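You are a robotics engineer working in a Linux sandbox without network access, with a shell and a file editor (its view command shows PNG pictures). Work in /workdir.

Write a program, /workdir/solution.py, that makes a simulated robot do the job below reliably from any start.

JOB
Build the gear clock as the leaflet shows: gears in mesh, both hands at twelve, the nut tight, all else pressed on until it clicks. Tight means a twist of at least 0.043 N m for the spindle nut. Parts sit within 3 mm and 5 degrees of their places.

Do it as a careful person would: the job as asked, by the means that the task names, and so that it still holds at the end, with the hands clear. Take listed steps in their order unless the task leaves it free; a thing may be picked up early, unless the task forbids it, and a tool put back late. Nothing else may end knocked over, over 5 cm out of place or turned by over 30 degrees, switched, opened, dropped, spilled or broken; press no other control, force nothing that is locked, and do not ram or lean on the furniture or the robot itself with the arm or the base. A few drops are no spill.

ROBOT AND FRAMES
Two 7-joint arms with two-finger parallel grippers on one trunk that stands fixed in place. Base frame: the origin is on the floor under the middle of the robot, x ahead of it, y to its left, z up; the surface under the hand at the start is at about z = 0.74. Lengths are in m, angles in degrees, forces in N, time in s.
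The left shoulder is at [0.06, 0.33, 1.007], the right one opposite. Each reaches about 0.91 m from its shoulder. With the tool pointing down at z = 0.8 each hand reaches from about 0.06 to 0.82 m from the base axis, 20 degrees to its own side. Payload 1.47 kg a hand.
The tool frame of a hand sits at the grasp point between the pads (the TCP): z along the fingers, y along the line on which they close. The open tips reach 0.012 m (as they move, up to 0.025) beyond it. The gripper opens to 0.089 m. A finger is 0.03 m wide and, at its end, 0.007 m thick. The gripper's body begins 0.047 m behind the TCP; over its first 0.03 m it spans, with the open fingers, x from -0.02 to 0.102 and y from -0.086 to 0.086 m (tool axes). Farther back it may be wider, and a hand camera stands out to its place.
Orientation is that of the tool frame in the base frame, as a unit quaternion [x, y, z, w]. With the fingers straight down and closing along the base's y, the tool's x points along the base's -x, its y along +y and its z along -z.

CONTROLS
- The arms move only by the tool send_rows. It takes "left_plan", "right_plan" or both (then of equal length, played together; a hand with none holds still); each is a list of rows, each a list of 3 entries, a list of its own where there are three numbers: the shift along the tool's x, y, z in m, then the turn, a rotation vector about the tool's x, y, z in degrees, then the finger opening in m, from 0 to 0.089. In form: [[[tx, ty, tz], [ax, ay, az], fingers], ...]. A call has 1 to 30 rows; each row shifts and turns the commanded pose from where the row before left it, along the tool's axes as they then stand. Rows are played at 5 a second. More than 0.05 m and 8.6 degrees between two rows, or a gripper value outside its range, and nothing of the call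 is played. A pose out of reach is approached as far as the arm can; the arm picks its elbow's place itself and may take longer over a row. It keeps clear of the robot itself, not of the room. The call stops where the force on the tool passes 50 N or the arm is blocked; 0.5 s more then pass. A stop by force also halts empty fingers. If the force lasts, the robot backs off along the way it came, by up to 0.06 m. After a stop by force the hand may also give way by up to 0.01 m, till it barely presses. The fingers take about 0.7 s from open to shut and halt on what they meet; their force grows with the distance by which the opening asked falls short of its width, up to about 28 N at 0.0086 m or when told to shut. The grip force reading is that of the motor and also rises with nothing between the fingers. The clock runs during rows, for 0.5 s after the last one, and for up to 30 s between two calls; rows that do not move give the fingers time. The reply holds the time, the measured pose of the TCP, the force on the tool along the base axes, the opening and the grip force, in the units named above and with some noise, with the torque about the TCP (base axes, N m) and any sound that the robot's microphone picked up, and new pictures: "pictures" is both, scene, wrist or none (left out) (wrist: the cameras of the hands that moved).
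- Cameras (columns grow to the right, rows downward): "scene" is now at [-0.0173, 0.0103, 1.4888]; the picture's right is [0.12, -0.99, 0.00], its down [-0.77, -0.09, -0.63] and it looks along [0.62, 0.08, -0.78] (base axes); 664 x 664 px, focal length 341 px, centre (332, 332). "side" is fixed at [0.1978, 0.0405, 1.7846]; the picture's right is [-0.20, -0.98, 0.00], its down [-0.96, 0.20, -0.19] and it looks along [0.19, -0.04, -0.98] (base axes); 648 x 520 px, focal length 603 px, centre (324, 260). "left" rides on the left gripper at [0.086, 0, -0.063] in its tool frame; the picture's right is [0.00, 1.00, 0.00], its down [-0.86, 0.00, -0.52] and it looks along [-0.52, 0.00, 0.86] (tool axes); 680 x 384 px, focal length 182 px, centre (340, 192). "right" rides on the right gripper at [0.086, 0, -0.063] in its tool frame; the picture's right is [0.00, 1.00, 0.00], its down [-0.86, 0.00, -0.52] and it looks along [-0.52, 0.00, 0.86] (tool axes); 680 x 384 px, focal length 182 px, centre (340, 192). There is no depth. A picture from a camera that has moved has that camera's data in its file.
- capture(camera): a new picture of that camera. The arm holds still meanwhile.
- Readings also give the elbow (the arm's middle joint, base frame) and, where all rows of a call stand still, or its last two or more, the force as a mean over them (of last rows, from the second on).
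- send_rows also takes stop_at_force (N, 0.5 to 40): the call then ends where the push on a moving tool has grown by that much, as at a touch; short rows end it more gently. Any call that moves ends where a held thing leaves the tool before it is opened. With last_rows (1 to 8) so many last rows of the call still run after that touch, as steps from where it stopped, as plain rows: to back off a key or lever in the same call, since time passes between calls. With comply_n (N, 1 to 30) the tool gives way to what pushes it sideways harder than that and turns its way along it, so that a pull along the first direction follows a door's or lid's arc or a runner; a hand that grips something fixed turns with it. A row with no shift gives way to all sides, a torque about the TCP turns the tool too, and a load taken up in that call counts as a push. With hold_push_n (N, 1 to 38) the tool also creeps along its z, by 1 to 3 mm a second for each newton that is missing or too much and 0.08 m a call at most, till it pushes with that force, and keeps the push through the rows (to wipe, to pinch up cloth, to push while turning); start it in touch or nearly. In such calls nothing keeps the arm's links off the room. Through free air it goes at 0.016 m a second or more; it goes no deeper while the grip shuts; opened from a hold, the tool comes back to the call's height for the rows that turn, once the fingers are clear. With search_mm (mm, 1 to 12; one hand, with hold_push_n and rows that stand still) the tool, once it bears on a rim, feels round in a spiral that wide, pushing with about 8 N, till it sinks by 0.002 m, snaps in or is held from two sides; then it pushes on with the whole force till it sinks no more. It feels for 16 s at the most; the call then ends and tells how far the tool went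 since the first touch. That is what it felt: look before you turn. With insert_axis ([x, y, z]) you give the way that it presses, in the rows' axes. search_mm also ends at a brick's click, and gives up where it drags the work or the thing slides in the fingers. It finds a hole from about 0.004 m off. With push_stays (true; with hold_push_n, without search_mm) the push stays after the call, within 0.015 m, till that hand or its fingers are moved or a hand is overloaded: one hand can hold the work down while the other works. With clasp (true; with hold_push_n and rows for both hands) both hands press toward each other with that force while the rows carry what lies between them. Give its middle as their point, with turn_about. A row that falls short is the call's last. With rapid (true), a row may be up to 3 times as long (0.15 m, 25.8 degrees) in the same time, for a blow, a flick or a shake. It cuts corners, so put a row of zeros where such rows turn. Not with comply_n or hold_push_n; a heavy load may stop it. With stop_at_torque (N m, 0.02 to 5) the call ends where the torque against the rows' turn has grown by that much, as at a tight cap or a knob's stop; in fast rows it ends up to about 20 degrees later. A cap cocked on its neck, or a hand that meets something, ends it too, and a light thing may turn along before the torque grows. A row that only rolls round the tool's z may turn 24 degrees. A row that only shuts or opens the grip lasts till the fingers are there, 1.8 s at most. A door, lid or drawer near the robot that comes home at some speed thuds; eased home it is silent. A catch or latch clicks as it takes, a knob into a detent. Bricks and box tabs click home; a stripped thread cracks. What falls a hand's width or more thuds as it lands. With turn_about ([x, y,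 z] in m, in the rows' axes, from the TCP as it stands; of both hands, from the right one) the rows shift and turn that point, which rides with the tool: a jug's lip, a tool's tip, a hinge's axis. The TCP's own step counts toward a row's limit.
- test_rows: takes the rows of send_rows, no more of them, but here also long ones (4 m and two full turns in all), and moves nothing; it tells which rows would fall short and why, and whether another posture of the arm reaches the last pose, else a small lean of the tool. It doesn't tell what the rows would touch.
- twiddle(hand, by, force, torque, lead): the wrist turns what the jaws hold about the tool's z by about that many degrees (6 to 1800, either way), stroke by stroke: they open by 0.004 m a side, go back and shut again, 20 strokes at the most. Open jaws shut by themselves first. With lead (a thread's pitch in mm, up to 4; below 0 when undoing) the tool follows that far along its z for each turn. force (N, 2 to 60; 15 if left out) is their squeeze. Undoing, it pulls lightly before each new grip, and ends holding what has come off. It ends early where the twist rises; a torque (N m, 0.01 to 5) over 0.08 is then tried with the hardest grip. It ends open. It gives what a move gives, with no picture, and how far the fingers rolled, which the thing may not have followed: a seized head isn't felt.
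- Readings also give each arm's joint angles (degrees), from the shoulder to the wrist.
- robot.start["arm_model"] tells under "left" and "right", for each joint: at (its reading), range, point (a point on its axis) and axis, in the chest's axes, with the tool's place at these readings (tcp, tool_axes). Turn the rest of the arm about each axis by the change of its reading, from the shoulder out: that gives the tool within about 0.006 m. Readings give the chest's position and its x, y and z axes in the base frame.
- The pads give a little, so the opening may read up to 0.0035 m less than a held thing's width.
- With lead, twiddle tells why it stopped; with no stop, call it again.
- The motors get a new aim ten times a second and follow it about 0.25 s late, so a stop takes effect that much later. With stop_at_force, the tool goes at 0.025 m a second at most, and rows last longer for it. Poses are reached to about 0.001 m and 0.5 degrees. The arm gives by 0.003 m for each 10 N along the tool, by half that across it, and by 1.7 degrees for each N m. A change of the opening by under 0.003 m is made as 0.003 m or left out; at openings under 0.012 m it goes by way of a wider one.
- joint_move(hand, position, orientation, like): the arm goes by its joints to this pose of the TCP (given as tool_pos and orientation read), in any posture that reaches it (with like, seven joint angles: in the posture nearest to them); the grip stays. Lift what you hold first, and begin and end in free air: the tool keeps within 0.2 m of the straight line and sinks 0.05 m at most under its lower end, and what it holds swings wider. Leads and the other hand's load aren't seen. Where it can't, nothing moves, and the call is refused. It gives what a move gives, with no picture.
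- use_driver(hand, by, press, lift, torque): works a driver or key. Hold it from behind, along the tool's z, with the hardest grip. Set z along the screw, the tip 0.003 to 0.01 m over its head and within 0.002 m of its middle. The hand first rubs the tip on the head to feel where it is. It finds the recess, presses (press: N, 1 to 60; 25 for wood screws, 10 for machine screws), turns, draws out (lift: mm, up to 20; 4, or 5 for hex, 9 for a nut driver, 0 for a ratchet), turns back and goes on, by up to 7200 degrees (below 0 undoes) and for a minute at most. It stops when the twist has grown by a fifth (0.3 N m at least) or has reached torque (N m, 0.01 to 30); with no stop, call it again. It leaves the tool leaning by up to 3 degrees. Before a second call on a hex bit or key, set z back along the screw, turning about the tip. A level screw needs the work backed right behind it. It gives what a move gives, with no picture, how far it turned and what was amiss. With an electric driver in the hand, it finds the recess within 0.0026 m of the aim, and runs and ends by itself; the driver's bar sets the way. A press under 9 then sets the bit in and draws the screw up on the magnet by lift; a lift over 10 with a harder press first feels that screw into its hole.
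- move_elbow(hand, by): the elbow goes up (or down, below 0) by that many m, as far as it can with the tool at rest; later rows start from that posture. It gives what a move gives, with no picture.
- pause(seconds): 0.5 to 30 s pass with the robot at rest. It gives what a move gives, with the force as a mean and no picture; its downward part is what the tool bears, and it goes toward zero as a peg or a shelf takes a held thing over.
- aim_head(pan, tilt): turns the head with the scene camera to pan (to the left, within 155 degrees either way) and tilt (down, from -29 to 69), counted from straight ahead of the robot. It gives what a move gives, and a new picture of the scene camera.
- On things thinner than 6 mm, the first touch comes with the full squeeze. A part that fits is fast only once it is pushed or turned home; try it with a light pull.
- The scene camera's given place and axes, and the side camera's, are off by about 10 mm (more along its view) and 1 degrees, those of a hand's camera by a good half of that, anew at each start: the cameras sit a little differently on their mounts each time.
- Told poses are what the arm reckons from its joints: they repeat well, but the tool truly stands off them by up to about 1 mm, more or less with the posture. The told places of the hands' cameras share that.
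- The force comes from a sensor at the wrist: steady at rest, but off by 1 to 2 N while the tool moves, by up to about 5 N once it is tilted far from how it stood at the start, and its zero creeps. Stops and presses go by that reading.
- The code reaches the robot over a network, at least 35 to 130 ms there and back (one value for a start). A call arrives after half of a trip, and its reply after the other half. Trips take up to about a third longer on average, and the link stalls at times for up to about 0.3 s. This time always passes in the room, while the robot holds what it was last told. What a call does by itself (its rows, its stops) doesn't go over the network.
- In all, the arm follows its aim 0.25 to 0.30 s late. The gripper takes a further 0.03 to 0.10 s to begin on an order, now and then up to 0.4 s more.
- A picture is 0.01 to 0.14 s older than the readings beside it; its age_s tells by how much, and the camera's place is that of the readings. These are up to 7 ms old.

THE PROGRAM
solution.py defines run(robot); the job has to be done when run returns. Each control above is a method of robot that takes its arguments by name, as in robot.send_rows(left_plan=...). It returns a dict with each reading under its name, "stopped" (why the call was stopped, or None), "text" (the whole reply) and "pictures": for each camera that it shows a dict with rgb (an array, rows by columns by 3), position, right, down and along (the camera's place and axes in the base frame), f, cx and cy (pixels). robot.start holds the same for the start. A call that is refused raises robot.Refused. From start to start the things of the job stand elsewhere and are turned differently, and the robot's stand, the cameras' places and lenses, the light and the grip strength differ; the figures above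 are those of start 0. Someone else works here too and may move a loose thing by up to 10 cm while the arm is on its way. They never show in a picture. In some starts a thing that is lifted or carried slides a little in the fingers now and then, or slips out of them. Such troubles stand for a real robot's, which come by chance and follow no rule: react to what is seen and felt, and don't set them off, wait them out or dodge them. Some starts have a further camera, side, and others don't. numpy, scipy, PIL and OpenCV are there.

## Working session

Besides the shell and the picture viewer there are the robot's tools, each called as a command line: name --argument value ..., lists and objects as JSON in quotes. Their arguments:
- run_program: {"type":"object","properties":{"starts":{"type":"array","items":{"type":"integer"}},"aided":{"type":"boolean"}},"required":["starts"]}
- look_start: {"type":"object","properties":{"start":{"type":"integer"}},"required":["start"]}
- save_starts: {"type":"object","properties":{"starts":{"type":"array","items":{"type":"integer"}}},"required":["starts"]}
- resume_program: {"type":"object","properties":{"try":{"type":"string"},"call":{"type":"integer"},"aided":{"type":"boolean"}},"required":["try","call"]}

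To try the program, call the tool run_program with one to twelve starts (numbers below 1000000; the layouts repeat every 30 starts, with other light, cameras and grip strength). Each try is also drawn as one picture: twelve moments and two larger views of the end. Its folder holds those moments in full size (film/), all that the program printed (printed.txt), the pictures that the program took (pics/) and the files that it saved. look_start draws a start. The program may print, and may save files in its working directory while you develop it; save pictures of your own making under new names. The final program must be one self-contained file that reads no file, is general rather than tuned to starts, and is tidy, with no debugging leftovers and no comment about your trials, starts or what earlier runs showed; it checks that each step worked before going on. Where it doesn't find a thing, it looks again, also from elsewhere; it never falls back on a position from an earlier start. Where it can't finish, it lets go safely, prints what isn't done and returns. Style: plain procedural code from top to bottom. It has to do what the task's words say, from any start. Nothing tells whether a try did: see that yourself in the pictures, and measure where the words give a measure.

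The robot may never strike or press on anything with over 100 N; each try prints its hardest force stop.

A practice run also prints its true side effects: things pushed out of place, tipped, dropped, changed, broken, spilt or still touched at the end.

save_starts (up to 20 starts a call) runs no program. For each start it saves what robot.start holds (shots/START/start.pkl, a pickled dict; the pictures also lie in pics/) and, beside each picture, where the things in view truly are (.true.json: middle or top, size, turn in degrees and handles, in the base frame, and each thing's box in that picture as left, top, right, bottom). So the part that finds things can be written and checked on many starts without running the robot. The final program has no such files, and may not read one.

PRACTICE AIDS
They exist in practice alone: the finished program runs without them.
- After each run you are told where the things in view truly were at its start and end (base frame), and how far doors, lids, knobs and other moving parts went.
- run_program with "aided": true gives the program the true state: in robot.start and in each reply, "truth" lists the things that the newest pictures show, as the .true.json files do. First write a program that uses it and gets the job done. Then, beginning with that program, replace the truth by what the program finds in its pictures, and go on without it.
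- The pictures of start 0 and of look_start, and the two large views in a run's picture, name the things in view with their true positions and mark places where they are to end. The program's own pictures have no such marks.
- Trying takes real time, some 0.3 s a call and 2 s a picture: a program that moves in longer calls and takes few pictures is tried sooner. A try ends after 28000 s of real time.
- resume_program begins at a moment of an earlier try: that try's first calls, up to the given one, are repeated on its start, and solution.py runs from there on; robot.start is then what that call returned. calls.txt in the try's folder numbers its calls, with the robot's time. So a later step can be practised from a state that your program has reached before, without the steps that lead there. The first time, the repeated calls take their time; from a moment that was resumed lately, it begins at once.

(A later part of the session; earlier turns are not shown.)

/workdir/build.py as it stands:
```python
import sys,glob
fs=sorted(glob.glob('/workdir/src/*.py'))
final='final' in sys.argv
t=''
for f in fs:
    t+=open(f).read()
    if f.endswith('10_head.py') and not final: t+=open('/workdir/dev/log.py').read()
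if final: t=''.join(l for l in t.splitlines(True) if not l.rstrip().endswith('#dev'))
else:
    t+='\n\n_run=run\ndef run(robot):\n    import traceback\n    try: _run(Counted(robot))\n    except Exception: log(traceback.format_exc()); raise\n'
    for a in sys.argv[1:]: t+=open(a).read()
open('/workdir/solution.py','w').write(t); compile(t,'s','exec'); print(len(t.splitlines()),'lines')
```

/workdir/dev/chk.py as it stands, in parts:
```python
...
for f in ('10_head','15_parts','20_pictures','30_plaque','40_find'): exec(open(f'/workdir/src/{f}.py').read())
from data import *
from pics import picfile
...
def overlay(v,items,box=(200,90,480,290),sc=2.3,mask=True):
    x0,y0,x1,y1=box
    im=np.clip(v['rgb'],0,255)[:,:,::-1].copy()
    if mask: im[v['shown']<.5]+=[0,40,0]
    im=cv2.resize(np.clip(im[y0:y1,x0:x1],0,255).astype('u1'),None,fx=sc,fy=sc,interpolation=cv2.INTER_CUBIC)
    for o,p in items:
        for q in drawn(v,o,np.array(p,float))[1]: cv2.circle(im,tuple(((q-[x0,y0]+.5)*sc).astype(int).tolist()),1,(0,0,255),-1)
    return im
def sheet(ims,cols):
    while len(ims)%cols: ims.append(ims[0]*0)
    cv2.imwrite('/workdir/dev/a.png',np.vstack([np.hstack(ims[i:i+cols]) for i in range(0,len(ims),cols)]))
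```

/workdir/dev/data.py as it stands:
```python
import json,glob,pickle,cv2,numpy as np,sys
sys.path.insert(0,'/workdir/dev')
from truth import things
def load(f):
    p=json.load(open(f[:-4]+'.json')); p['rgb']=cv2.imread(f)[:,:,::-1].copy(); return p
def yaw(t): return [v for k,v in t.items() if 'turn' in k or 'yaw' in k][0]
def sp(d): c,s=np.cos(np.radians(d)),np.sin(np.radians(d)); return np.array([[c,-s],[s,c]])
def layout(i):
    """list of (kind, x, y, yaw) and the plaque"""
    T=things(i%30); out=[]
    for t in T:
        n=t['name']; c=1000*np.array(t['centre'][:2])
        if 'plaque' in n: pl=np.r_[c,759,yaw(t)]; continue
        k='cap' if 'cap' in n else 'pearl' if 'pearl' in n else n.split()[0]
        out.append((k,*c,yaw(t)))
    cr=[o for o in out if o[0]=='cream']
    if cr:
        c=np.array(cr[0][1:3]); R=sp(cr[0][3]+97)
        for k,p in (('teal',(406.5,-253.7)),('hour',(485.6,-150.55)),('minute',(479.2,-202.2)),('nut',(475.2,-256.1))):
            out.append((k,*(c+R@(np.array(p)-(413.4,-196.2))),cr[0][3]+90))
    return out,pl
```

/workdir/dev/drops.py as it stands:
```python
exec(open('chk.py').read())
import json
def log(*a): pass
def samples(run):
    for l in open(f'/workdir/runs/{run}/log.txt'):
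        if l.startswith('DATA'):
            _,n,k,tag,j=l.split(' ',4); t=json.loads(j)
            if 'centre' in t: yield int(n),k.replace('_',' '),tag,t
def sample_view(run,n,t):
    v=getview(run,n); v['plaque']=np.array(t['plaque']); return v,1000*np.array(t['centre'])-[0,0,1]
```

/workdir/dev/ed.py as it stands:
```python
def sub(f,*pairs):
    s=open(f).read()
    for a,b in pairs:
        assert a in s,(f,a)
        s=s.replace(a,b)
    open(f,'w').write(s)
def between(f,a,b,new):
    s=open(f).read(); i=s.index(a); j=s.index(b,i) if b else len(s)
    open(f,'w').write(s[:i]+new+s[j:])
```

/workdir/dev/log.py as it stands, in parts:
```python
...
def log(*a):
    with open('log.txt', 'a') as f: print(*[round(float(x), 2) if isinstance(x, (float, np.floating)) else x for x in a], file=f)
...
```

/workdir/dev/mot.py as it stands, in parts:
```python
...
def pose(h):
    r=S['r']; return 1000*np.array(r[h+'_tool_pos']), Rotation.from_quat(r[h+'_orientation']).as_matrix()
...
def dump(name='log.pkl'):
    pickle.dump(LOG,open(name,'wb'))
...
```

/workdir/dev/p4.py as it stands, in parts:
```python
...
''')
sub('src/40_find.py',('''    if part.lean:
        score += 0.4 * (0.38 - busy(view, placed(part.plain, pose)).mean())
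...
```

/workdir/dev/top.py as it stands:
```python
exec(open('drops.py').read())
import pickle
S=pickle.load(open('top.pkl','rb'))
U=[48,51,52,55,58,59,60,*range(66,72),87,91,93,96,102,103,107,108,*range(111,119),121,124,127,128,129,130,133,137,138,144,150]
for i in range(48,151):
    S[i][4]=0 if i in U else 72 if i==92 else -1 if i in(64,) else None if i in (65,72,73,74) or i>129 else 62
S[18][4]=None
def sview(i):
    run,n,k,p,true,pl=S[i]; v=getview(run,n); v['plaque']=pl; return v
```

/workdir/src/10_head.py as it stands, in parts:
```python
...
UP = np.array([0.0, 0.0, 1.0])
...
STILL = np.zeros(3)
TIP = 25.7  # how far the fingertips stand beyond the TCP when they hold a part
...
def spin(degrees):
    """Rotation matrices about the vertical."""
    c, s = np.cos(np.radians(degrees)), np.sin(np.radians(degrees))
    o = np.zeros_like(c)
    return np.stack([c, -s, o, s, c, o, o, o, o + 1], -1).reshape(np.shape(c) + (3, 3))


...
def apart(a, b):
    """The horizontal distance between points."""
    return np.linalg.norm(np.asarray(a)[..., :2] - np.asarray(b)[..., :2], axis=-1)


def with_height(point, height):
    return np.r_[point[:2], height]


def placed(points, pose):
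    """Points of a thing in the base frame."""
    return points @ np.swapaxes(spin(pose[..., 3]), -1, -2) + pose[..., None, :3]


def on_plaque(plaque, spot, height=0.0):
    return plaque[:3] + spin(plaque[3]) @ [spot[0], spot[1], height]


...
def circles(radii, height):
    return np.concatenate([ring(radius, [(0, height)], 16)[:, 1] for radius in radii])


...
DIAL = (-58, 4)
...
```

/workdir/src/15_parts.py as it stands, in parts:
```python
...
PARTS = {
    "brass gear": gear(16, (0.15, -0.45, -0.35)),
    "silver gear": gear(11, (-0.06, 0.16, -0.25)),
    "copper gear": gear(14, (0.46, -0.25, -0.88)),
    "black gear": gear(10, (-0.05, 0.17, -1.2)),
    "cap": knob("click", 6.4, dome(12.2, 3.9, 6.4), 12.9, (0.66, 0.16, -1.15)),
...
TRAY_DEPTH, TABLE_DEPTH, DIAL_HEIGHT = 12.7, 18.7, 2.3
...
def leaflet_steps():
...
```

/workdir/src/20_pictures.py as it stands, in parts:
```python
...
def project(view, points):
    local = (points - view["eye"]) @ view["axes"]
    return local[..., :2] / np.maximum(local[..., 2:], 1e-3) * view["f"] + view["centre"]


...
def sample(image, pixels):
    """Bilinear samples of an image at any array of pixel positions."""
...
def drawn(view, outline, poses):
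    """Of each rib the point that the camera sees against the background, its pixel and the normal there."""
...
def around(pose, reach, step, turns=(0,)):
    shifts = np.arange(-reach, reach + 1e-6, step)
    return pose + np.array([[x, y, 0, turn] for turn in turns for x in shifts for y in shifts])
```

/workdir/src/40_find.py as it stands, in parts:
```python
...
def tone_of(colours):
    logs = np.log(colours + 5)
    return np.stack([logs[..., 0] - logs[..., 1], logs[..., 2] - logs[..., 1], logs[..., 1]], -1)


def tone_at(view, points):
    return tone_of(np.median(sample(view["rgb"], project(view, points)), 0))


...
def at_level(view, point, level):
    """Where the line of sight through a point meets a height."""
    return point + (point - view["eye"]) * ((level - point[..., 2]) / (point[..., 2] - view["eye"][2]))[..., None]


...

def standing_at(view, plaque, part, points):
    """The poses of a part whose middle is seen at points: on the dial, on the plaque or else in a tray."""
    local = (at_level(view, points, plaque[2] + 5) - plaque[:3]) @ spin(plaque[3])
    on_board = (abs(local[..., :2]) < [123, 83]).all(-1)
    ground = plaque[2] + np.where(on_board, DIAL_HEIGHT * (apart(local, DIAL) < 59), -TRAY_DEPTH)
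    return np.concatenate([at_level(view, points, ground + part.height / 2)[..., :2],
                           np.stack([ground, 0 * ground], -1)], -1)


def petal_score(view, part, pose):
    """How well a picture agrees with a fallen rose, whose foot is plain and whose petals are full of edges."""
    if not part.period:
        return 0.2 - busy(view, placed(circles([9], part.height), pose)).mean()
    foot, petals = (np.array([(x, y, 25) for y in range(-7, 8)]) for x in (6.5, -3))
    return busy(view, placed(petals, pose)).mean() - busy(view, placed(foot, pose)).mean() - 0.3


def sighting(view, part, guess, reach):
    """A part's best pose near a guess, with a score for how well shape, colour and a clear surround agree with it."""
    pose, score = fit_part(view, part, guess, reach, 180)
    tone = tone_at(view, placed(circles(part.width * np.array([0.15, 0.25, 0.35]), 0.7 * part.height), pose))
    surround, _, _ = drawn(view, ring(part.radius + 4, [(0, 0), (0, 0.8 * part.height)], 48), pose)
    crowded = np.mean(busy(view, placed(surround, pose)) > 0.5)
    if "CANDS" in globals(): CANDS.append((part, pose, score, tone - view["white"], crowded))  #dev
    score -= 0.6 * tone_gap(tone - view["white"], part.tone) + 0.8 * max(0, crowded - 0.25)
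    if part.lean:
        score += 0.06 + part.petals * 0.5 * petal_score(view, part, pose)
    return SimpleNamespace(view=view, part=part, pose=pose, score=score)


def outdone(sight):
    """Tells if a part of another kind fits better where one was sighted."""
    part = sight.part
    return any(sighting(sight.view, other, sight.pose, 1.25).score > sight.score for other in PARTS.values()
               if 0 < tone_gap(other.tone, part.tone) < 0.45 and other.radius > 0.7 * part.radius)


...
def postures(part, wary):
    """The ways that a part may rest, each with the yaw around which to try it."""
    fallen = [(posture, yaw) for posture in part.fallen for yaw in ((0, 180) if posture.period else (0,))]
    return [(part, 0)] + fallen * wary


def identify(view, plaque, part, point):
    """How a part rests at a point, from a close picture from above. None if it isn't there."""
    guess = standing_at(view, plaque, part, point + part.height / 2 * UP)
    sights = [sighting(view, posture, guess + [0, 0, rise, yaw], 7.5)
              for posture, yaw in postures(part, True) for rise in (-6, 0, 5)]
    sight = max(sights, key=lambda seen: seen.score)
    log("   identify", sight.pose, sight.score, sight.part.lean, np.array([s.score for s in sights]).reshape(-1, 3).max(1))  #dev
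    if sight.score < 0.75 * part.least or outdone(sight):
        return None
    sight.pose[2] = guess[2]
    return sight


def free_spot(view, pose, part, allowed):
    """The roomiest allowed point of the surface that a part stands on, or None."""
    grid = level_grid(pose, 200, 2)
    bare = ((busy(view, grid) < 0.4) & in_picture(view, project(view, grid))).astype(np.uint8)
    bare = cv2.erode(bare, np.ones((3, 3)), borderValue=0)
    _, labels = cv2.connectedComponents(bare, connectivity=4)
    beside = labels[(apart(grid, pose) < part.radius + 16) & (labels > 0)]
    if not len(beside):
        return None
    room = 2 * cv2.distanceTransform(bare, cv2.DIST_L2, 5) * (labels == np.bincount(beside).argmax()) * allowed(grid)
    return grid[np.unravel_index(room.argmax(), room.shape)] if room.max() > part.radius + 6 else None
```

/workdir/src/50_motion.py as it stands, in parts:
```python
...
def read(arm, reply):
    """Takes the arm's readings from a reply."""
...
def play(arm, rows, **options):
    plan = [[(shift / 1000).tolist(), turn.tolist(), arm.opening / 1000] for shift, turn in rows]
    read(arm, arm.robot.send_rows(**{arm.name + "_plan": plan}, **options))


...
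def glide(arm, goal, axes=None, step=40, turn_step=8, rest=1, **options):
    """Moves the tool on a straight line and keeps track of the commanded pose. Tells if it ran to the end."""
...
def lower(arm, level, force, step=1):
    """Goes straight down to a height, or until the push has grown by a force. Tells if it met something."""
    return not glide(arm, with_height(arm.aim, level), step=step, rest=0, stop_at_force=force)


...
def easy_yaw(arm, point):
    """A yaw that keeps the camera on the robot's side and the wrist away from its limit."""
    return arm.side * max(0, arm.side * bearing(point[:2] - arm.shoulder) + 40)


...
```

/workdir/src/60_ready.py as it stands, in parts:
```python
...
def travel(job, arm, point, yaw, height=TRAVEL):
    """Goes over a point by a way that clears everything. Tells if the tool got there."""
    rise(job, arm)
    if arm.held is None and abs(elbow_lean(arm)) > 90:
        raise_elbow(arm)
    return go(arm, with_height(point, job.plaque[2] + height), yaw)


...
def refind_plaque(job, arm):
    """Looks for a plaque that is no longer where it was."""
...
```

```bash
cd /workdir/dev && cat > t42.py <<'E'
exec(open('top.py').read())
from multiprocessing import Pool
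cv2.setNumThreads(1)
W,D,EPS=map(float,sys.argv[1:4])
def cut_out(view,outline,poses,dist):
    _,px,nr=drawn(view,outline,poses); c=project(view,poses[...,None,:3]+[0,0,6])
    nr=nr*np.sign(((px-c)*nr).sum(-1,keepdims=True))
    i,o,f=(sample(dist,px+k*nr) for k in (-D,D,3*D))
    return ((o-i)/(np.maximum(np.maximum(f,o),i)+EPS)).mean(-1)
def one(i):
    run,n,k,p,true,pl=S[i]
    if true is None or 'rose' in k: return
    v=sview(i); part=PARTS[k]
    g=standing_at(v,pl,part,with_height(p+[1.5,-2,0],(p[2] if i<48 else pl[2]+2.3)+part.height/2))
    s0=max((sighting(v,po,g+[0,0,0,y],7.5) for po,y in postures(part,True)),key=lambda s:s.score)
    tone=tone_at(v,placed(circles(part.width*np.array([.25,.35]),.7*part.height),s0.pose))
    dist=np.linalg.norm((tone_of(v['rgb'])-tone)*[1,1,W],axis=-1).astype(np.float32)
    R=[]
    for po,y in postures(part,True):
        r=[]
        for rise in (-6,0,5):
            s=sighting(v,po,g+[0,0,rise,y],7.5); o=po.outline[:40] if po.lean==72 else po.outline
            P=around(s.pose,1.5,.375,(-12,-6,0,6,12) if po.period else (0,)); c=cut_out(v,o,P,dist)
            r.append((s.score,0,c.max(),0,0,P[c.argmax(),3]))
        R.append(r)
    return i,k,true,np.array(R)
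with Pool(2) as P: out=[o for o in P.map(one,range(len(S))) if o]
pickle.dump(out,open('t42.pkl','wb'))
E
cat > t43.py <<'E'
import pickle,numpy as np
np.set_printoptions(suppress=True,precision=2,linewidth=200)
out=pickle.load(open('t42.pkl','rb'))
for nm,f in dict(c=lambda R:R[...,2],mix=lambda R:R[...,0]-[[0],[.06],[.06],[.06]]+2*R[...,2]).items():
  for kk in ('cap','pearl'):
    M=[]; D=[]
    for i,k,true,R in out:
        if kk not in k or true<0: continue
        s=f(R).max(1); d=s[0]-max(s[2:]) if true==0 else max(s[2:])-s[0] if true==62 else 9
        M.append((round(float(d),2),i,true))
        if true==62: D.append(abs(s[2]-s[3]))
    print(nm,kk,sorted(M)[:5],'median',np.median([m[0] for m in M]).round(2),'dir',np.median(D).round(2))
E
for a in "0.1 1.2 0.03" "0.22 1.2 0.03" "0.1 0.8 0.03"; do echo $a; python3 t42.py $a; python3 t43.py; done
```

```text
0.1 1.2 0.03
c cap [(-0.0, 8, 62), (-0.0, 19, 62), (0.01, 11, 62), (0.03, 3, 62), (0.04, 1, 62)] median 0.12 dir 0.06
c pearl [(0.04, 119, 62), (0.05, 53, 62), (0.06, 50, 62), (0.06, 51, 0), (0.06, 54, 62)] median 0.14 dir 0.08
mix cap [(0.06, 3, 62), (0.07, 19, 62), (0.09, 8, 62), (0.11, 11, 62), (0.11, 80, 62)] median 0.32 dir 0.19
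mix pearl [(0.08, 63, 62), (0.08, 119, 62), (0.09, 62, 62), (0.11, 57, 62), (0.13, 50, 62)] median 0.34 dir 0.24
0.22 1.2 0.03
c cap [(0.0, 8, 62), (0.0, 19, 62), (0.01, 11, 62), (0.03, 3, 62), (0.04, 1, 62)] median 0.12 dir 0.06
c pearl [(0.01, 119, 62), (0.03, 51, 0), (0.03, 62, 62), (0.03, 63, 62), (0.04, 21, 62)] median 0.12 dir 0.06
mix cap [(0.06, 3, 62), (0.08, 19, 62), (0.1, 8, 62), (0.12, 11, 62), (0.12, 80, 62)] median 0.32 dir 0.19
mix pearl [(0.03, 119, 62), (0.04, 63, 62), (0.06, 62, 62), (0.07, 22, 62), (0.09, 50, 62)] median 0.32 dir 0.2
0.1 0.8 0.03
c cap [(-0.02, 19, 62), (-0.01, 8, 62), (-0.01, 11, 62), (0.02, 80, 62), (0.04, 1, 62)] median 0.1 dir 0.05
c pearl [(0.03, 57, 62), (0.03, 63, 62), (0.03, 119, 62), (0.04, 50, 62), (0.04, 53, 62)] median 0.1 dir 0.06
mix cap [(0.04, 19, 62), (0.06, 8, 62), (0.08, 3, 62), (0.08, 11, 62), (0.08, 80, 62)] median 0.3 dir 0.16
mix pearl [(0.0, 63, 62), (0.07, 50, 62), (0.07, 57, 62), (0.07, 62, 62), (0.07, 119, 62)] median 0.28 dir 0.17
```

```bash
cd /workdir && cat dev/res.py; grep -n "===== pink" -A3 runs/024_start24/log.txt | head; sed -n '1136,1142p' runs/024_start24/calls.txt | cut -c1-100; python3 - <<'E'
import sys; sys.path.insert(0,'dev')
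exec(open('dev/chk.py').read().replace("from data","from data"))
steps=leaflet_steps()
for i in range(30):
    o,pl=layout(i); sh=[np.array([60,330]),np.array([60,-330])]
    st=[min(apart(s,on_plaque(pl,x.spot)) for s in sh) for x in steps]
    print(i,pl[[0,1,3]].round(),int(max(st)),end=' | ' if i%3<2 else '\n')
E
```

```text
"""res.py RUN CALL [body.py]: builds a solution.py that goes on from that call of that run."""
import sys,re,subprocess,numpy as np,os
run,call=sys.argv[1],int(sys.argv[2]); L=open(f'/workdir/runs/{run}/log.txt').read().splitlines()
res={}; plaque=None; idx=-1; arm='left'
for l in L:
    m=re.match(r'  \[pic (\d+) (\w+)',l)
    if m:
        if int(m.group(1))>call: break
        arm=m.group(2)
    if l.startswith('====='):
        if int(l.split()[-1])>call: break
        idx+=1
    if l.startswith('RESULT'): res[l.split()[1]]=eval(l[l.index('['):])
    if l.startswith('  plaque') and float(l.split()[-1])>25: plaque=[float(x) for x in re.search(r'\[(.*?)\]',l).group(1).split()]
body=open(sys.argv[3]).read() if len(sys.argv)>3 else 'def body(job):\n    build(job)\n'
open('/workdir/dev/x_res.py','w').write(f'''
{body}
def run(robot):
    import traceback
    robot=Counted(robot); CALLS[0]={call}
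    job=make_job(robot); job.plaque=np.array({plaque}); res={res}
    for arm in job.arms:
        arm.mount=np.array(res[arm.name][4:10]); arm.white=np.array(res[arm.name][10:]); log("RESULT",arm.name,res[arm.name])
        if arm.name=="{arm}": job.arm=arm
    for s in job.steps[:{idx}]: s.done=True; s.yaw=0
    job.index={idx}
    try: body(job)
    except Exception: log(traceback.format_exc()); raise
''')
os.chdir('/workdir'); subprocess.run(['python3','build.py','dev/x_res.py']); print('step',idx,arm,plaque)
694:===== pink rose call 1139
695-  survey (-90, -170) right 
696-  [pic 1143 right]
697-  at [583.2, -52.699999999999996, 899.0, np.float64(-12.060005634161222), 88.8] lean -32.84
1136 1844.2 s send_rows
1137 1845.3 s send_rows
1138 1846.3 s send_rows
1139 1848.0 s send_rows
1140 1849.2 s send_rows
1141 1853.0 s send_rows
1142 1855.7 s send_rows
0 [419.  86. 174.] 530 | 1 [477. -18.  17.] 604 | 2 [ 483.    8. -100.] 586
3 [ 382.    1. -158.] 513 | 4 [592. -76. 170.] 675 | 5 [421. 105. -86.] 533
6 [490.   5. -81.] 584 | 7 [551. 118. -92.] 628 | 8 [553.  64. -88.] 626
9 [469. -45. 157.] 566 | 10 [539.  80.   4.] 656 | 11 [590.  63. 163.] 697
12 [391.  73. -86.] 498 | 13 [601. -24. -88.] 679 | 14 [489. -69.  15.] 603
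15 [492. -35. -91.] 577 | 16 [571. -87. -90.] 637 | 17 [527. -27. -89.] 612
18 [ 579.  -22. -169.] 702 | 19 [480.  -1. -90.] 585 | 20 [ 542.  -84. -162.] 644
21 [535.  21. 164.] 657 | 22 [ 536.   68. -166.] 626 | 23 [488. -96. -82.] 557
24 [617. 102. -90.] 696 | 25 [489. -90. -85.] 562 | 26 [565.  72. -86.] 644
27 [485. -35. -99.] 578 | 28 [ 428.   37. -165.] 546 | 29 [546. -37. -94.] 624
```

```bash
cd /workdir && cat > dev/b4.py <<'E'
def body(job):
    arm=job.arm; log(job.plaque)
    for push in (10,20,30):
        spot=on_plaque(job.plaque,(10,0)); arm.opening=0
        travel(job,arm,spot,easy_yaw(arm,spot)); lower(arm,job.plaque[2]+TIP+10,3,3); lower(arm,job.plaque[2]+TIP-10,3)
        play(arm,[(STILL,STILL)]*2); z=arm.force.copy(); log('touch',arm.at,z)
        glide(arm,arm.aim-UP*.3*push,step=1,rest=2); log('pushed',arm.force)
        for i in range(3):
            glide(arm,arm.aim+[-5,0,0],step=2,rest=0); log('drag',arm.at,arm.force)
        rise(job,arm); arm.opening=89; before=job.plaque.copy(); refind_plaque(job,arm); log('MOVED',push,job.plaque-before)
E
python3 dev/res.py 024_start24 1139 dev/b4.py
```

```text
1515 lines
step 16 left [673.31, 116.63, 758.46, 273.23]
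```

resume_program --try "024_start24" --call 1139

```text
start 24: the program ran to its end; ended at 1903 s after 34 calls; force stops 0; side effects: none; picture: runs/025_start24/film.png
truly, at the start (base frame, m): clock plaque middle [0.617, 0.102, 0.764], turned -90.0 degrees; brass gear middle [0.507, 0.321, 0.752], turned 27.0 degrees; silver gear middle [0.498, 0.4, 0.752], turned -8.0 degrees; copper gear middle [0.579, 0.409, 0.752], turned 13.0 degrees; black gear middle [0.589, 0.328, 0.752], turned -15.0 degrees; red axle cap middle [0.476, 0.468, 0.752], turned -85.0 degrees; red axle cap middle [0.522, 0.473, 0.752], turned -85.0 degrees; red axle cap middle [0.567, 0.477, 0.752], turned -85.0 degrees; red axle cap middle [0.613, 0.481, 0.752], turned -85.0 degrees; hour pearl middle [0.507, -0.089, 0.753], turned -94.0 degrees; hour pearl middle [0.504, -0.141, 0.753], turned -94.0 degrees; hour pearl middle [0.5, -0.193, 0.753], turned -94.0 degrees; hour pearl middle [0.497, -0.245, 0.753], turned -94.0 degrees; cream rose stud middle [0.557, -0.146, 0.756], turned -94.0 degrees; pink rose stud middle [0.549, -0.262, 0.756], turned -94.0 degrees; brown rose stud middle [0.561, -0.088, 0.756], turned -94.0 degrees
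truly, at the end (base frame, m): clock plaque middle [0.673, 0.118, 0.764], turned -87.0 degrees; brass gear middle [0.713, 0.078, 0.766], turned -1.0 degrees; silver gear middle [0.702, 0.038, 0.766], turned -33.0 degrees; copper gear middle [0.664, 0.04, 0.766], turned -31.0 degrees; black gear middle [0.649, 0.073, 0.766], turned -29.0 degrees; red axle cap middle [0.649, 0.073, 0.779], turned -126.0 degrees; red axle cap middle [0.701, 0.038, 0.779], turned -125.0 degrees; red axle cap middle [0.713, 0.077, 0.78], turned -119.0 degrees; red axle cap middle [0.663, 0.04, 0.779], turned -121.0 degrees; hour pearl middle [0.721, 0.178, 0.768], turned -60.0 degrees; hour pearl middle [0.676, 0.129, 0.768], turned -77.0 degrees; hour pearl middle [0.627, 0.173, 0.768], turned -68.0 degrees; hour pearl middle [0.671, 0.223, 0.768], turned -62.0 degrees; cream rose stud middle [0.736, 0.122, 0.768], turned -68.0 degrees; pink rose stud middle [0.55, -0.262, 0.756], turned -94.0 degrees; brown rose stud middle [0.561, -0.088, 0.756], turned -94.0 degrees
```

```bash
cd /workdir && grep "touch\|pushed\|drag\|MOVED\|!!" runs/025_start24/log.txt; grep "  plaque\|=====\|REFIND" runs/024_start24/log.txt | awk '/=====|REFIND/{print; next} {gsub(/[\[\]]/," "); k=int($2/8)" "int($3/8); if(k!=p)print; p=k}' | cut -c1-70 | sed -n 1,30p
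```

```text
touch [674.4 106.1 782.8] [0.2 0.  1.4]
pushed [-2.3  1.1  6.2]
drag [670.7 106.5 783. ] [2.6 0.3 4.8]
drag [665.1 105.4 782.9] [ 2.8 -1.6  4.7]
drag [660.6 105.8 782.9] [ 3.1 -0.7  5.3]
MOVED 10 [-0.22  0.13 -0.12 -0.08]
touch [673.5 106.4 783. ] [ 0.3 -0.1  1.2]
pushed [-4.7  2.  10.5]
drag [672.  106.3 783.1] [3.3 0.3 6.9]
drag [666.8 105.9 783.1] [ 2.8 -1.   7.3]
drag [662.1 105.9 783. ] [ 3.6 -0.9  6.5]
MOVED 20 [0.16 0.14 0.03 0.02]
touch [673.5 107.1 783. ] [ 0.  -0.1  1.1]
pushed [-7.9  3.3 15.5]
drag [673.6 107.1 783. ] [ 2.9  1.  10.2]
drag [669.9 106.5 783. ] [ 5.9 -0.4  9.5]
drag [664.1 105.8 783.1] [ 4.8 -1.1  9.5]
MOVED 30 [-0.12 -0.05 -0.12 -0.01]
  plaque  616.88  96.9  765.07 270.19  107 86 212 173.93
  plaque  612.91  98.99 764.21 270.24  79 87 168 117.97
  plaque  670.9  117.35 765.56 272.61  105 37 180 113.03
  plaque  674.14 114.66 765.4  272.37  107 66 187 159.7
  plaque  671.66 117.5  764.77 272.53  75 85 162 114.93
  plaque  671.64 121.44 764.91 272.58  50 87 152 113.86
  plaque  670.74 117.42 765.21 272.55  96 57 143 89.59
  plaque  674.23 114.86 765.52 272.35  104 66 183 156.68
  plaque  679.29 120.4  763.41 271.69  102 84 201 144.55
  plaque  677.89 117.26 763.55 271.67  95 83 164 140.17
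===== brass gear call 57
===== silver gear call 105
===== copper gear call 137
===== black gear call 172
===== cap call 210
===== cap call 242
===== cap call 279
===== cap call 318
===== pearl call 372
===== pearl call 438
===== pearl call 503
  plaque  675.01 120.05 758.64 272.18  78 0 169 90.41
  plaque  674.96 119.68 758.92 272.19  95 0 192 129.0
===== pearl call 559
===== hour hand call 655
===== minute hand call 724
===== nut call 792
===== cream rose call 1041
===== pink rose call 1139
```

```bash
cd /workdir && tail -150 runs/024_start11/log.txt | grep "identify\|felt\|grip\|PUT\|survey" | tr -s ' ' | cut -c1-100 | tail -32; cat runs/024_start*/log.txt runs/021*/log.txt | awk '/=====/{k=$2} /spotted/{l=$0} /felt/{n=split(l,a," "); s[k]=s[k]" "a[n-1]} END{for(k in s){n=split(s[k],b," "); asort(b); print k, n, b[1], b[int(n*.1)+1], b[int(n/2)+1]}}' 2>&1 | head -20
```

```text
 identify [625.26 77.86 754.22 233.18] 0.46 62 [0.45 0.41 0.45 0.46]
 felt 0.28 yaw 53.96 shift 10.5
 grip 0.0 [ 10.13 0.6 -27.9 179.07] [625.25 77.85 760.5 ]
 identify [613.86 85.03 764.88 233.17] 0.23 62 [0.08 0.12 0.17 0.23]
 identify [599.29 70.44 753.88 253.44] 0.19 62 [0.06 0.02 0.13 0.19]
 identify [710.6 144.07 738.88 -0. ] 0.36 72 [0.29 0.36 0.31 0.33]
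 felt 4.12 yaw 4.05 shift 10.5
 grip 0.0 [ 9.95 0.6 -33.02 -4.01] [710.6 144.07 744.88]
 identify [710.73 139.27 739.15 -0. ] 0.42 72 [0.31 0.42 0.38 0.35]
 felt 12.05 yaw 111.66 shift 10.5
 identify [710.26 139.78 739.27 -0. ] 0.44 72 [0.39 0.44 0.42 0.35]
 felt 12.24 yaw 56.69 shift 10.5
 grip 0.0 [ 10.78 0.6 -38.94 -56.72] [710.26 139.78 745.26]
 identify [710.05 138.99 739.16 -0. ] 0.42 72 [0.34 0.42 0.39 0.35]
 felt 12.24 yaw 3.63 shift 10.5
 grip 0.0 [ 10.55 0.6 -39.04 -3.44] [710.05 138.99 745.16]
 identify [710.32 140.02 739.26 0. ] 0.39 72 [0.34 0.39 0.36 0.36]
 felt 11.84 yaw 109.71 shift 10.5
 grip 0.0 [ 10.39 0.6 -38.74 -109.7 ] [710.32 140.02 745.26]
 identify [710.77 138.73 738.78 -15.75] 0.41 62 [0.33 0.39 0.41 0.36]
 felt -5.28 yaw 73.62 shift 0
 grip 12.0 [ 0.27 0.6 -28. -89.49] [710.72 139.08 739.5 ]
PUT DOWN [624.98 76.47 759.78] 147.83
cap 72 0.19 0.32 0.66
brown 8 0.36 0.36 ]
nut 32 0.08 0.12 0.25
hour 9 0.4 0.4 0.54
cream 7 0.34 0.34 0.36
pearl 117 0.05 0.14 0.38
pink 36 0.19 0.24 0.35
copper 15 0.33 0.41 0.6
minute 9 0.35 0.35 0.58
black 12 0.39 0.43 -11.96]
silver 15 0.41 0.42 -12.93]
teal 5 0.3 0.3 ]
brass 12 0.4 0.4 -0.45]
```

```bash
cd /workdir && cat dev/ed.py && cat > /tmp/e1.py <<'E'
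import sys; sys.path.insert(0,'/workdir/dev')
from ed import *
f='src/40_find.py'
sub(f,'''    local = (at_level(view, points, plaque[2] + 5) - plaque[:3]) @ spin(plaque[3])
    on_board = (abs(local[..., :2]) < [123, 83]).all(-1)
    ground = plaque[2] + np.where(on_board, DIAL_HEIGHT * (apart(local, DIAL) < 59), -TRAY_DEPTH)
''','''    ground = ground_at(plaque, at_level(view, points, plaque[2] + 5))
''')
sub(f,'''def standing_at(view, plaque, part, points):
    """The poses of a part whose middle is seen at points: on the dial, on the plaque or else in a tray."""
''','''def ground_at(plaque, points):
    """The height of what lies under points: the dial, the plaque or else a tray."""
    local = (points[..., :3] - plaque[:3]) @ spin(plaque[3])
    on_board = (abs(local[..., :2]) < [123, 83]).all(-1)
    return plaque[2] + np.where(on_board, DIAL_HEIGHT * (apart(local, DIAL) < 59), -TRAY_DEPTH)


def standing_at(view, plaque, part, points):
    """The poses of a part whose middle is seen at points."""
''')
sub(f,'''        score += 0.06 + part.petals * 0.5 * petal_score(view, part, pose)
''','''        score += 0.04 + part.petals * 0.5 * petal_score(view, part, pose)
''')
between(f,'def identify(','def free_spot(','''def knob_score(sight, tone):
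    """How cleanly a knob's outline parts its tone from all else, and if it is on its head, how dark its bore is."""
    view, part, on_head = sight.view, sight.part, sight.part.lean and not sight.part.period
    unlike = np.linalg.norm((tone_of(view["rgb"]) - tone) * [1, 1, 0.1], axis=-1).astype(np.float32)
    poses = around(sight.pose, 1.5, 0.375, np.arange(-12, 13, 6) if part.period else (0,))
    _, pixels, normals = drawn(view, part.outline[:40] if on_head else part.outline, poses)
    normals = normals * np.sign(((pixels - pixels.mean(1, keepdims=True)) * normals).sum(-1, keepdims=True))
    inside, outside, beyond = (sample(unlike, pixels + step * normals) for step in (-1.2, 1.2, 3.6))
    score = 2 * ((outside - inside) / (np.max([inside, outside, beyond], 0) + 0.03)).mean(-1).max()
    if on_head:
        rim, bore = (tone_at(view, placed(circles([radius], part.height), sight.pose)) for radius in (4.8, 1.2))
        score += 1.5 * np.clip((rim - bore).sum() - 0.3, -0.3, 0.3)
    return score


def identify(view, plaque, part, point):
    """How a part rests at a point, from a close picture from above. None if it isn't there."""
    guess = standing_at(view, plaque, part, point + part.height / 2 * UP)
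    sights = [sighting(view, posture, guess + [0, 0, rise, yaw], 7.5)
              for posture, yaw in postures(part, True) for rise in (-6, 0, 5)]
    sight = max(sights, key=lambda seen: seen.score)
    if sight.score < 0.75 * part.least or outdone(sight):
        log("   identify none", sight.pose, sight.score)  #dev
        return None
    if part.fallen and not part.petals:
        tone = tone_at(view, placed(circles(part.width * np.array([0.25, 0.35]), 0.7 * part.height), sight.pose))
        sight = max(sights, key=lambda seen: seen.score + knob_score(seen, tone))
    log("   identify", sight.pose, sight.score, sight.part.lean, np.array([s.score + (knob_score(s, tone) if part.fallen and not part.petals else 0) for s in sights]).reshape(-1, 3).max(1))  #dev
    sight.pose[2] = guess[2]
    return sight


''')
E
python3 /tmp/e1.py && cd dev && cat > t44.py <<'E'
exec(open('top.py').read())
from multiprocessing import Pool
cv2.setNumThreads(1)
def one(i):
    run,n,k,p,true,pl=S[i]
    if true is None: return
    v=sview(i); part=PARTS[k]; L=[]
    globals()['log']=lambda *a: L.append(a)
    s=identify(v,pl,part,with_height(p+[1.5,-2,0],p[2] if i<48 else pl[2]+2.3))
    if s is None or true<0: return (k,true,-9 if true>=0 else 9 if s is None else -8,i,None)
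    R=L[0][-1]; r=np.array([R[0],R[1],max(R[2:])]); j=[0,72,62].index(true)
    c=project(v,s.pose[:3]+[0,0,5]).astype(int); h=24 if 'rose' not in k else 42; im=None
    if true==62 and h<c[0]<680-h and h<c[1]<384-h:
        im=overlay(v,[(s.part.outline,s.pose)],(c[0]-h,c[1]-h,c[0]+h,c[1]+h),48/h,False)[:96,:96].copy(); cv2.putText(im,f"{i}",(2,12),0,.45,(255,0,0),1)
    return k,true,round(float(r[j]-np.delete(r,j).max()),2),i,im
with Pool(2) as P: out=[o for o in P.map(one,range(len(S))) if o]
for kk in ('cap','pearl','rose'):
    for t in (0,62,72,-1): print(kk,t,sorted((o[2],o[3]) for o in out if kk in o[0] and o[1]==t)[:5])
sheet([o[4] for o in out if o[4] is not None],14)
E
python3 t44.py
```

```text
def sub(f,*pairs):
    s=open(f).read()
    for a,b in pairs:
        assert a in s,(f,a)
        s=s.replace(a,b)
    open(f,'w').write(s)
def between(f,a,b,new):
    s=open(f).read(); i=s.index(a); j=s.index(b,i) if b else len(s)
    open(f,'w').write(s[:i]+new+s[j:])Traceback (most recent call last):
  File "/tmp/e1.py", line 4, in <module>
    sub(f,'''    local = (at_level(view, points, plaque[2] + 5) - plaque[:3]) @ spin(plaque[3])
    ~~~^^^^^^^^^^^^^^^^^^^^^^^^^^^^^^^^^^^^^^^^^^^^^^^^^^^^^^^^^^^^^^^^^^^^^^^^^^^^^^^^^^^^^^^^
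        on_board = (abs(local[..., :2]) < [123, 83]).all(-1)
        ^^^^^^^^^^^^^^^^^^^^^^^^^^^^^^^^^^^^^^^^^^^^^^^^^^^^
        ground = plaque[2] + np.where(on_board, DIAL_HEIGHT * (apart(local, DIAL) < 59), -TRAY_DEPTH)
        ^^^^^^^^^^^^^^^^^^^^^^^^^^^^^^^^^^^^^^^^^^^^^^^^^^^^^^^^^^^^^^^^^^^^^^^^^^^^^^^^^^^^^^^^^^^^^
    ''','''    ground = ground_at(plaque, at_level(view, points, plaque[2] + 5))
    ^^^^^^^^^^^^^^^^^^^^^^^^^^^^^^^^^^^^^^^^^^^^^^^^^^^^^^^^^^^^^^^^^^^^^^^^^^^^
    ''')
    ^^^^
  File "/workdir/dev/ed.py", line 3, in sub
    for a,b in pairs:
        ^^^
ValueError: too many values to unpack (expected 2)
python3.13: can't open file '/workdir/t44.py': [Errno 2] No such file or directory
```

View /workdir/dev/a.png

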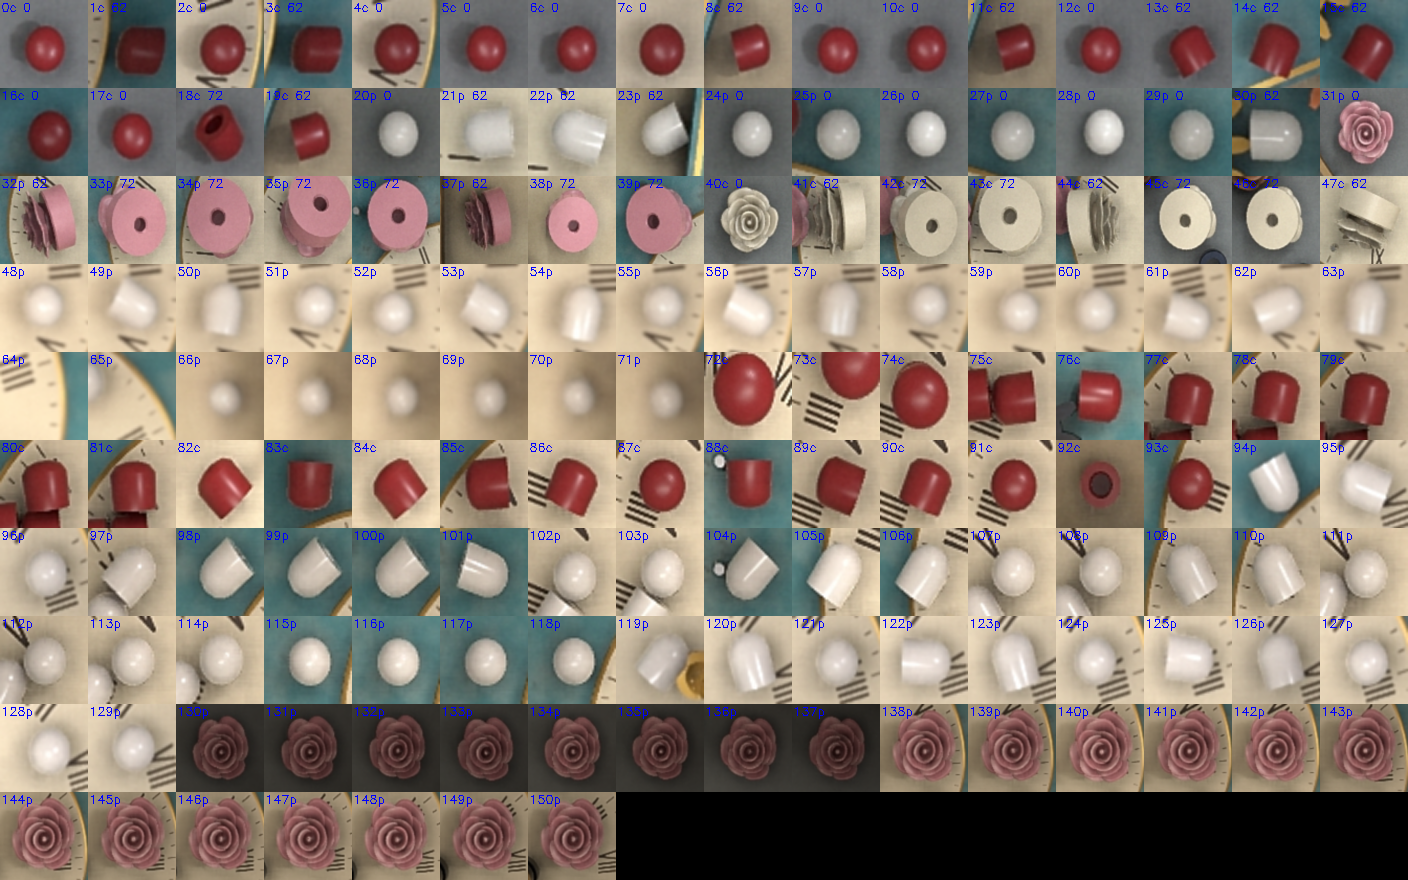

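```bash
cd /workdir && cat > dev/ed.py <<'E'
def sub(f,a,b):
    s=open(f).read(); assert s.count(a)==1,(f,s.count(a),a)
    open(f,'w').write(s.replace(a,b))
def between(f,a,b,new):
    s=open(f).read(); i=s.index(a); j=s.index(b,i) if b else len(s)
    open(f,'w').write(s[:i]+new+s[j:])
E
python3 /tmp/e1.py && cd dev && cat > t44.py <<'E'
exec(open('top.py').read())
from multiprocessing import Pool
cv2.setNumThreads(1)
def one(i):
    run,n,k,p,true,pl=S[i]
    if true is None: return
    v=sview(i); part=PARTS[k]; L=[]
    globals()['log']=lambda *a: L.append(a)
    s=identify(v,pl,part,with_height(p+[1.5,-2,0],p[2] if i<48 else pl[2]+2.3))
    if s is None or true<0: return (k,true,-9 if true>=0 else 9 if s is None else -8,i,None)
    R=L[0][-1]; r=np.array([R[0],R[1],max(R[2:])]); j=[0,72,62].index(true)
    c=project(v,s.pose[:3]+[0,0,5]).astype(int); h=24 if 'rose' not in k else 42; im=None
    if true==62 and h<c[0]<680-h and h<c[1]<384-h:
        im=overlay(v,[(s.part.outline,s.pose)],(c[0]-h,c[1]-h,c[0]+h,c[1]+h),48/h,False)[:96,:96].copy(); cv2.putText(im,f"{i}",(2,12),0,.45,(255,0,0),1)
    return k,true,round(float(r[j]-np.delete(r,j).max()),2),i,im
with Pool(2) as P: out=[o for o in P.map(one,range(len(S))) if o]
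for kk in ('cap','pearl','rose'):
    for t in (0,62,72,-1): print(kk,t,sorted((o[2],o[3]) for o in out if kk in o[0] and o[1]==t)[:5])
sheet([o[4] for o in out if o[4] is not None],14)
E
python3 t44.py
```

```text
cap 0 [(0.32, 16), (0.33, 5), (0.35, 10), (0.36, 6), (0.39, 17)]
cap 62 [(0.1, 3), (0.11, 19), (0.13, 8), (0.15, 11), (0.15, 80)]
cap 72 [(0.46, 92)]
cap -1 []
pearl 0 [(0.1, 51), (0.11, 60), (0.14, 127), (0.15, 52), (0.15, 70)]
pearl 62 [(0.11, 63), (0.12, 119), (0.14, 62), (0.16, 57), (0.19, 50)]
pearl 72 []
pearl -1 [(9, 64)]
rose 0 [(0.09, 133), (0.1, 130), (0.13, 137), (0.13, 138), (0.15, 40)]
rose 62 [(0.26, 44), (0.31, 41), (0.34, 47), (0.41, 37), (0.42, 32)]
rose 72 [(0.12, 35), (0.24, 34), (0.24, 39), (0.26, 42), (0.26, 43)]
rose -1 []
```

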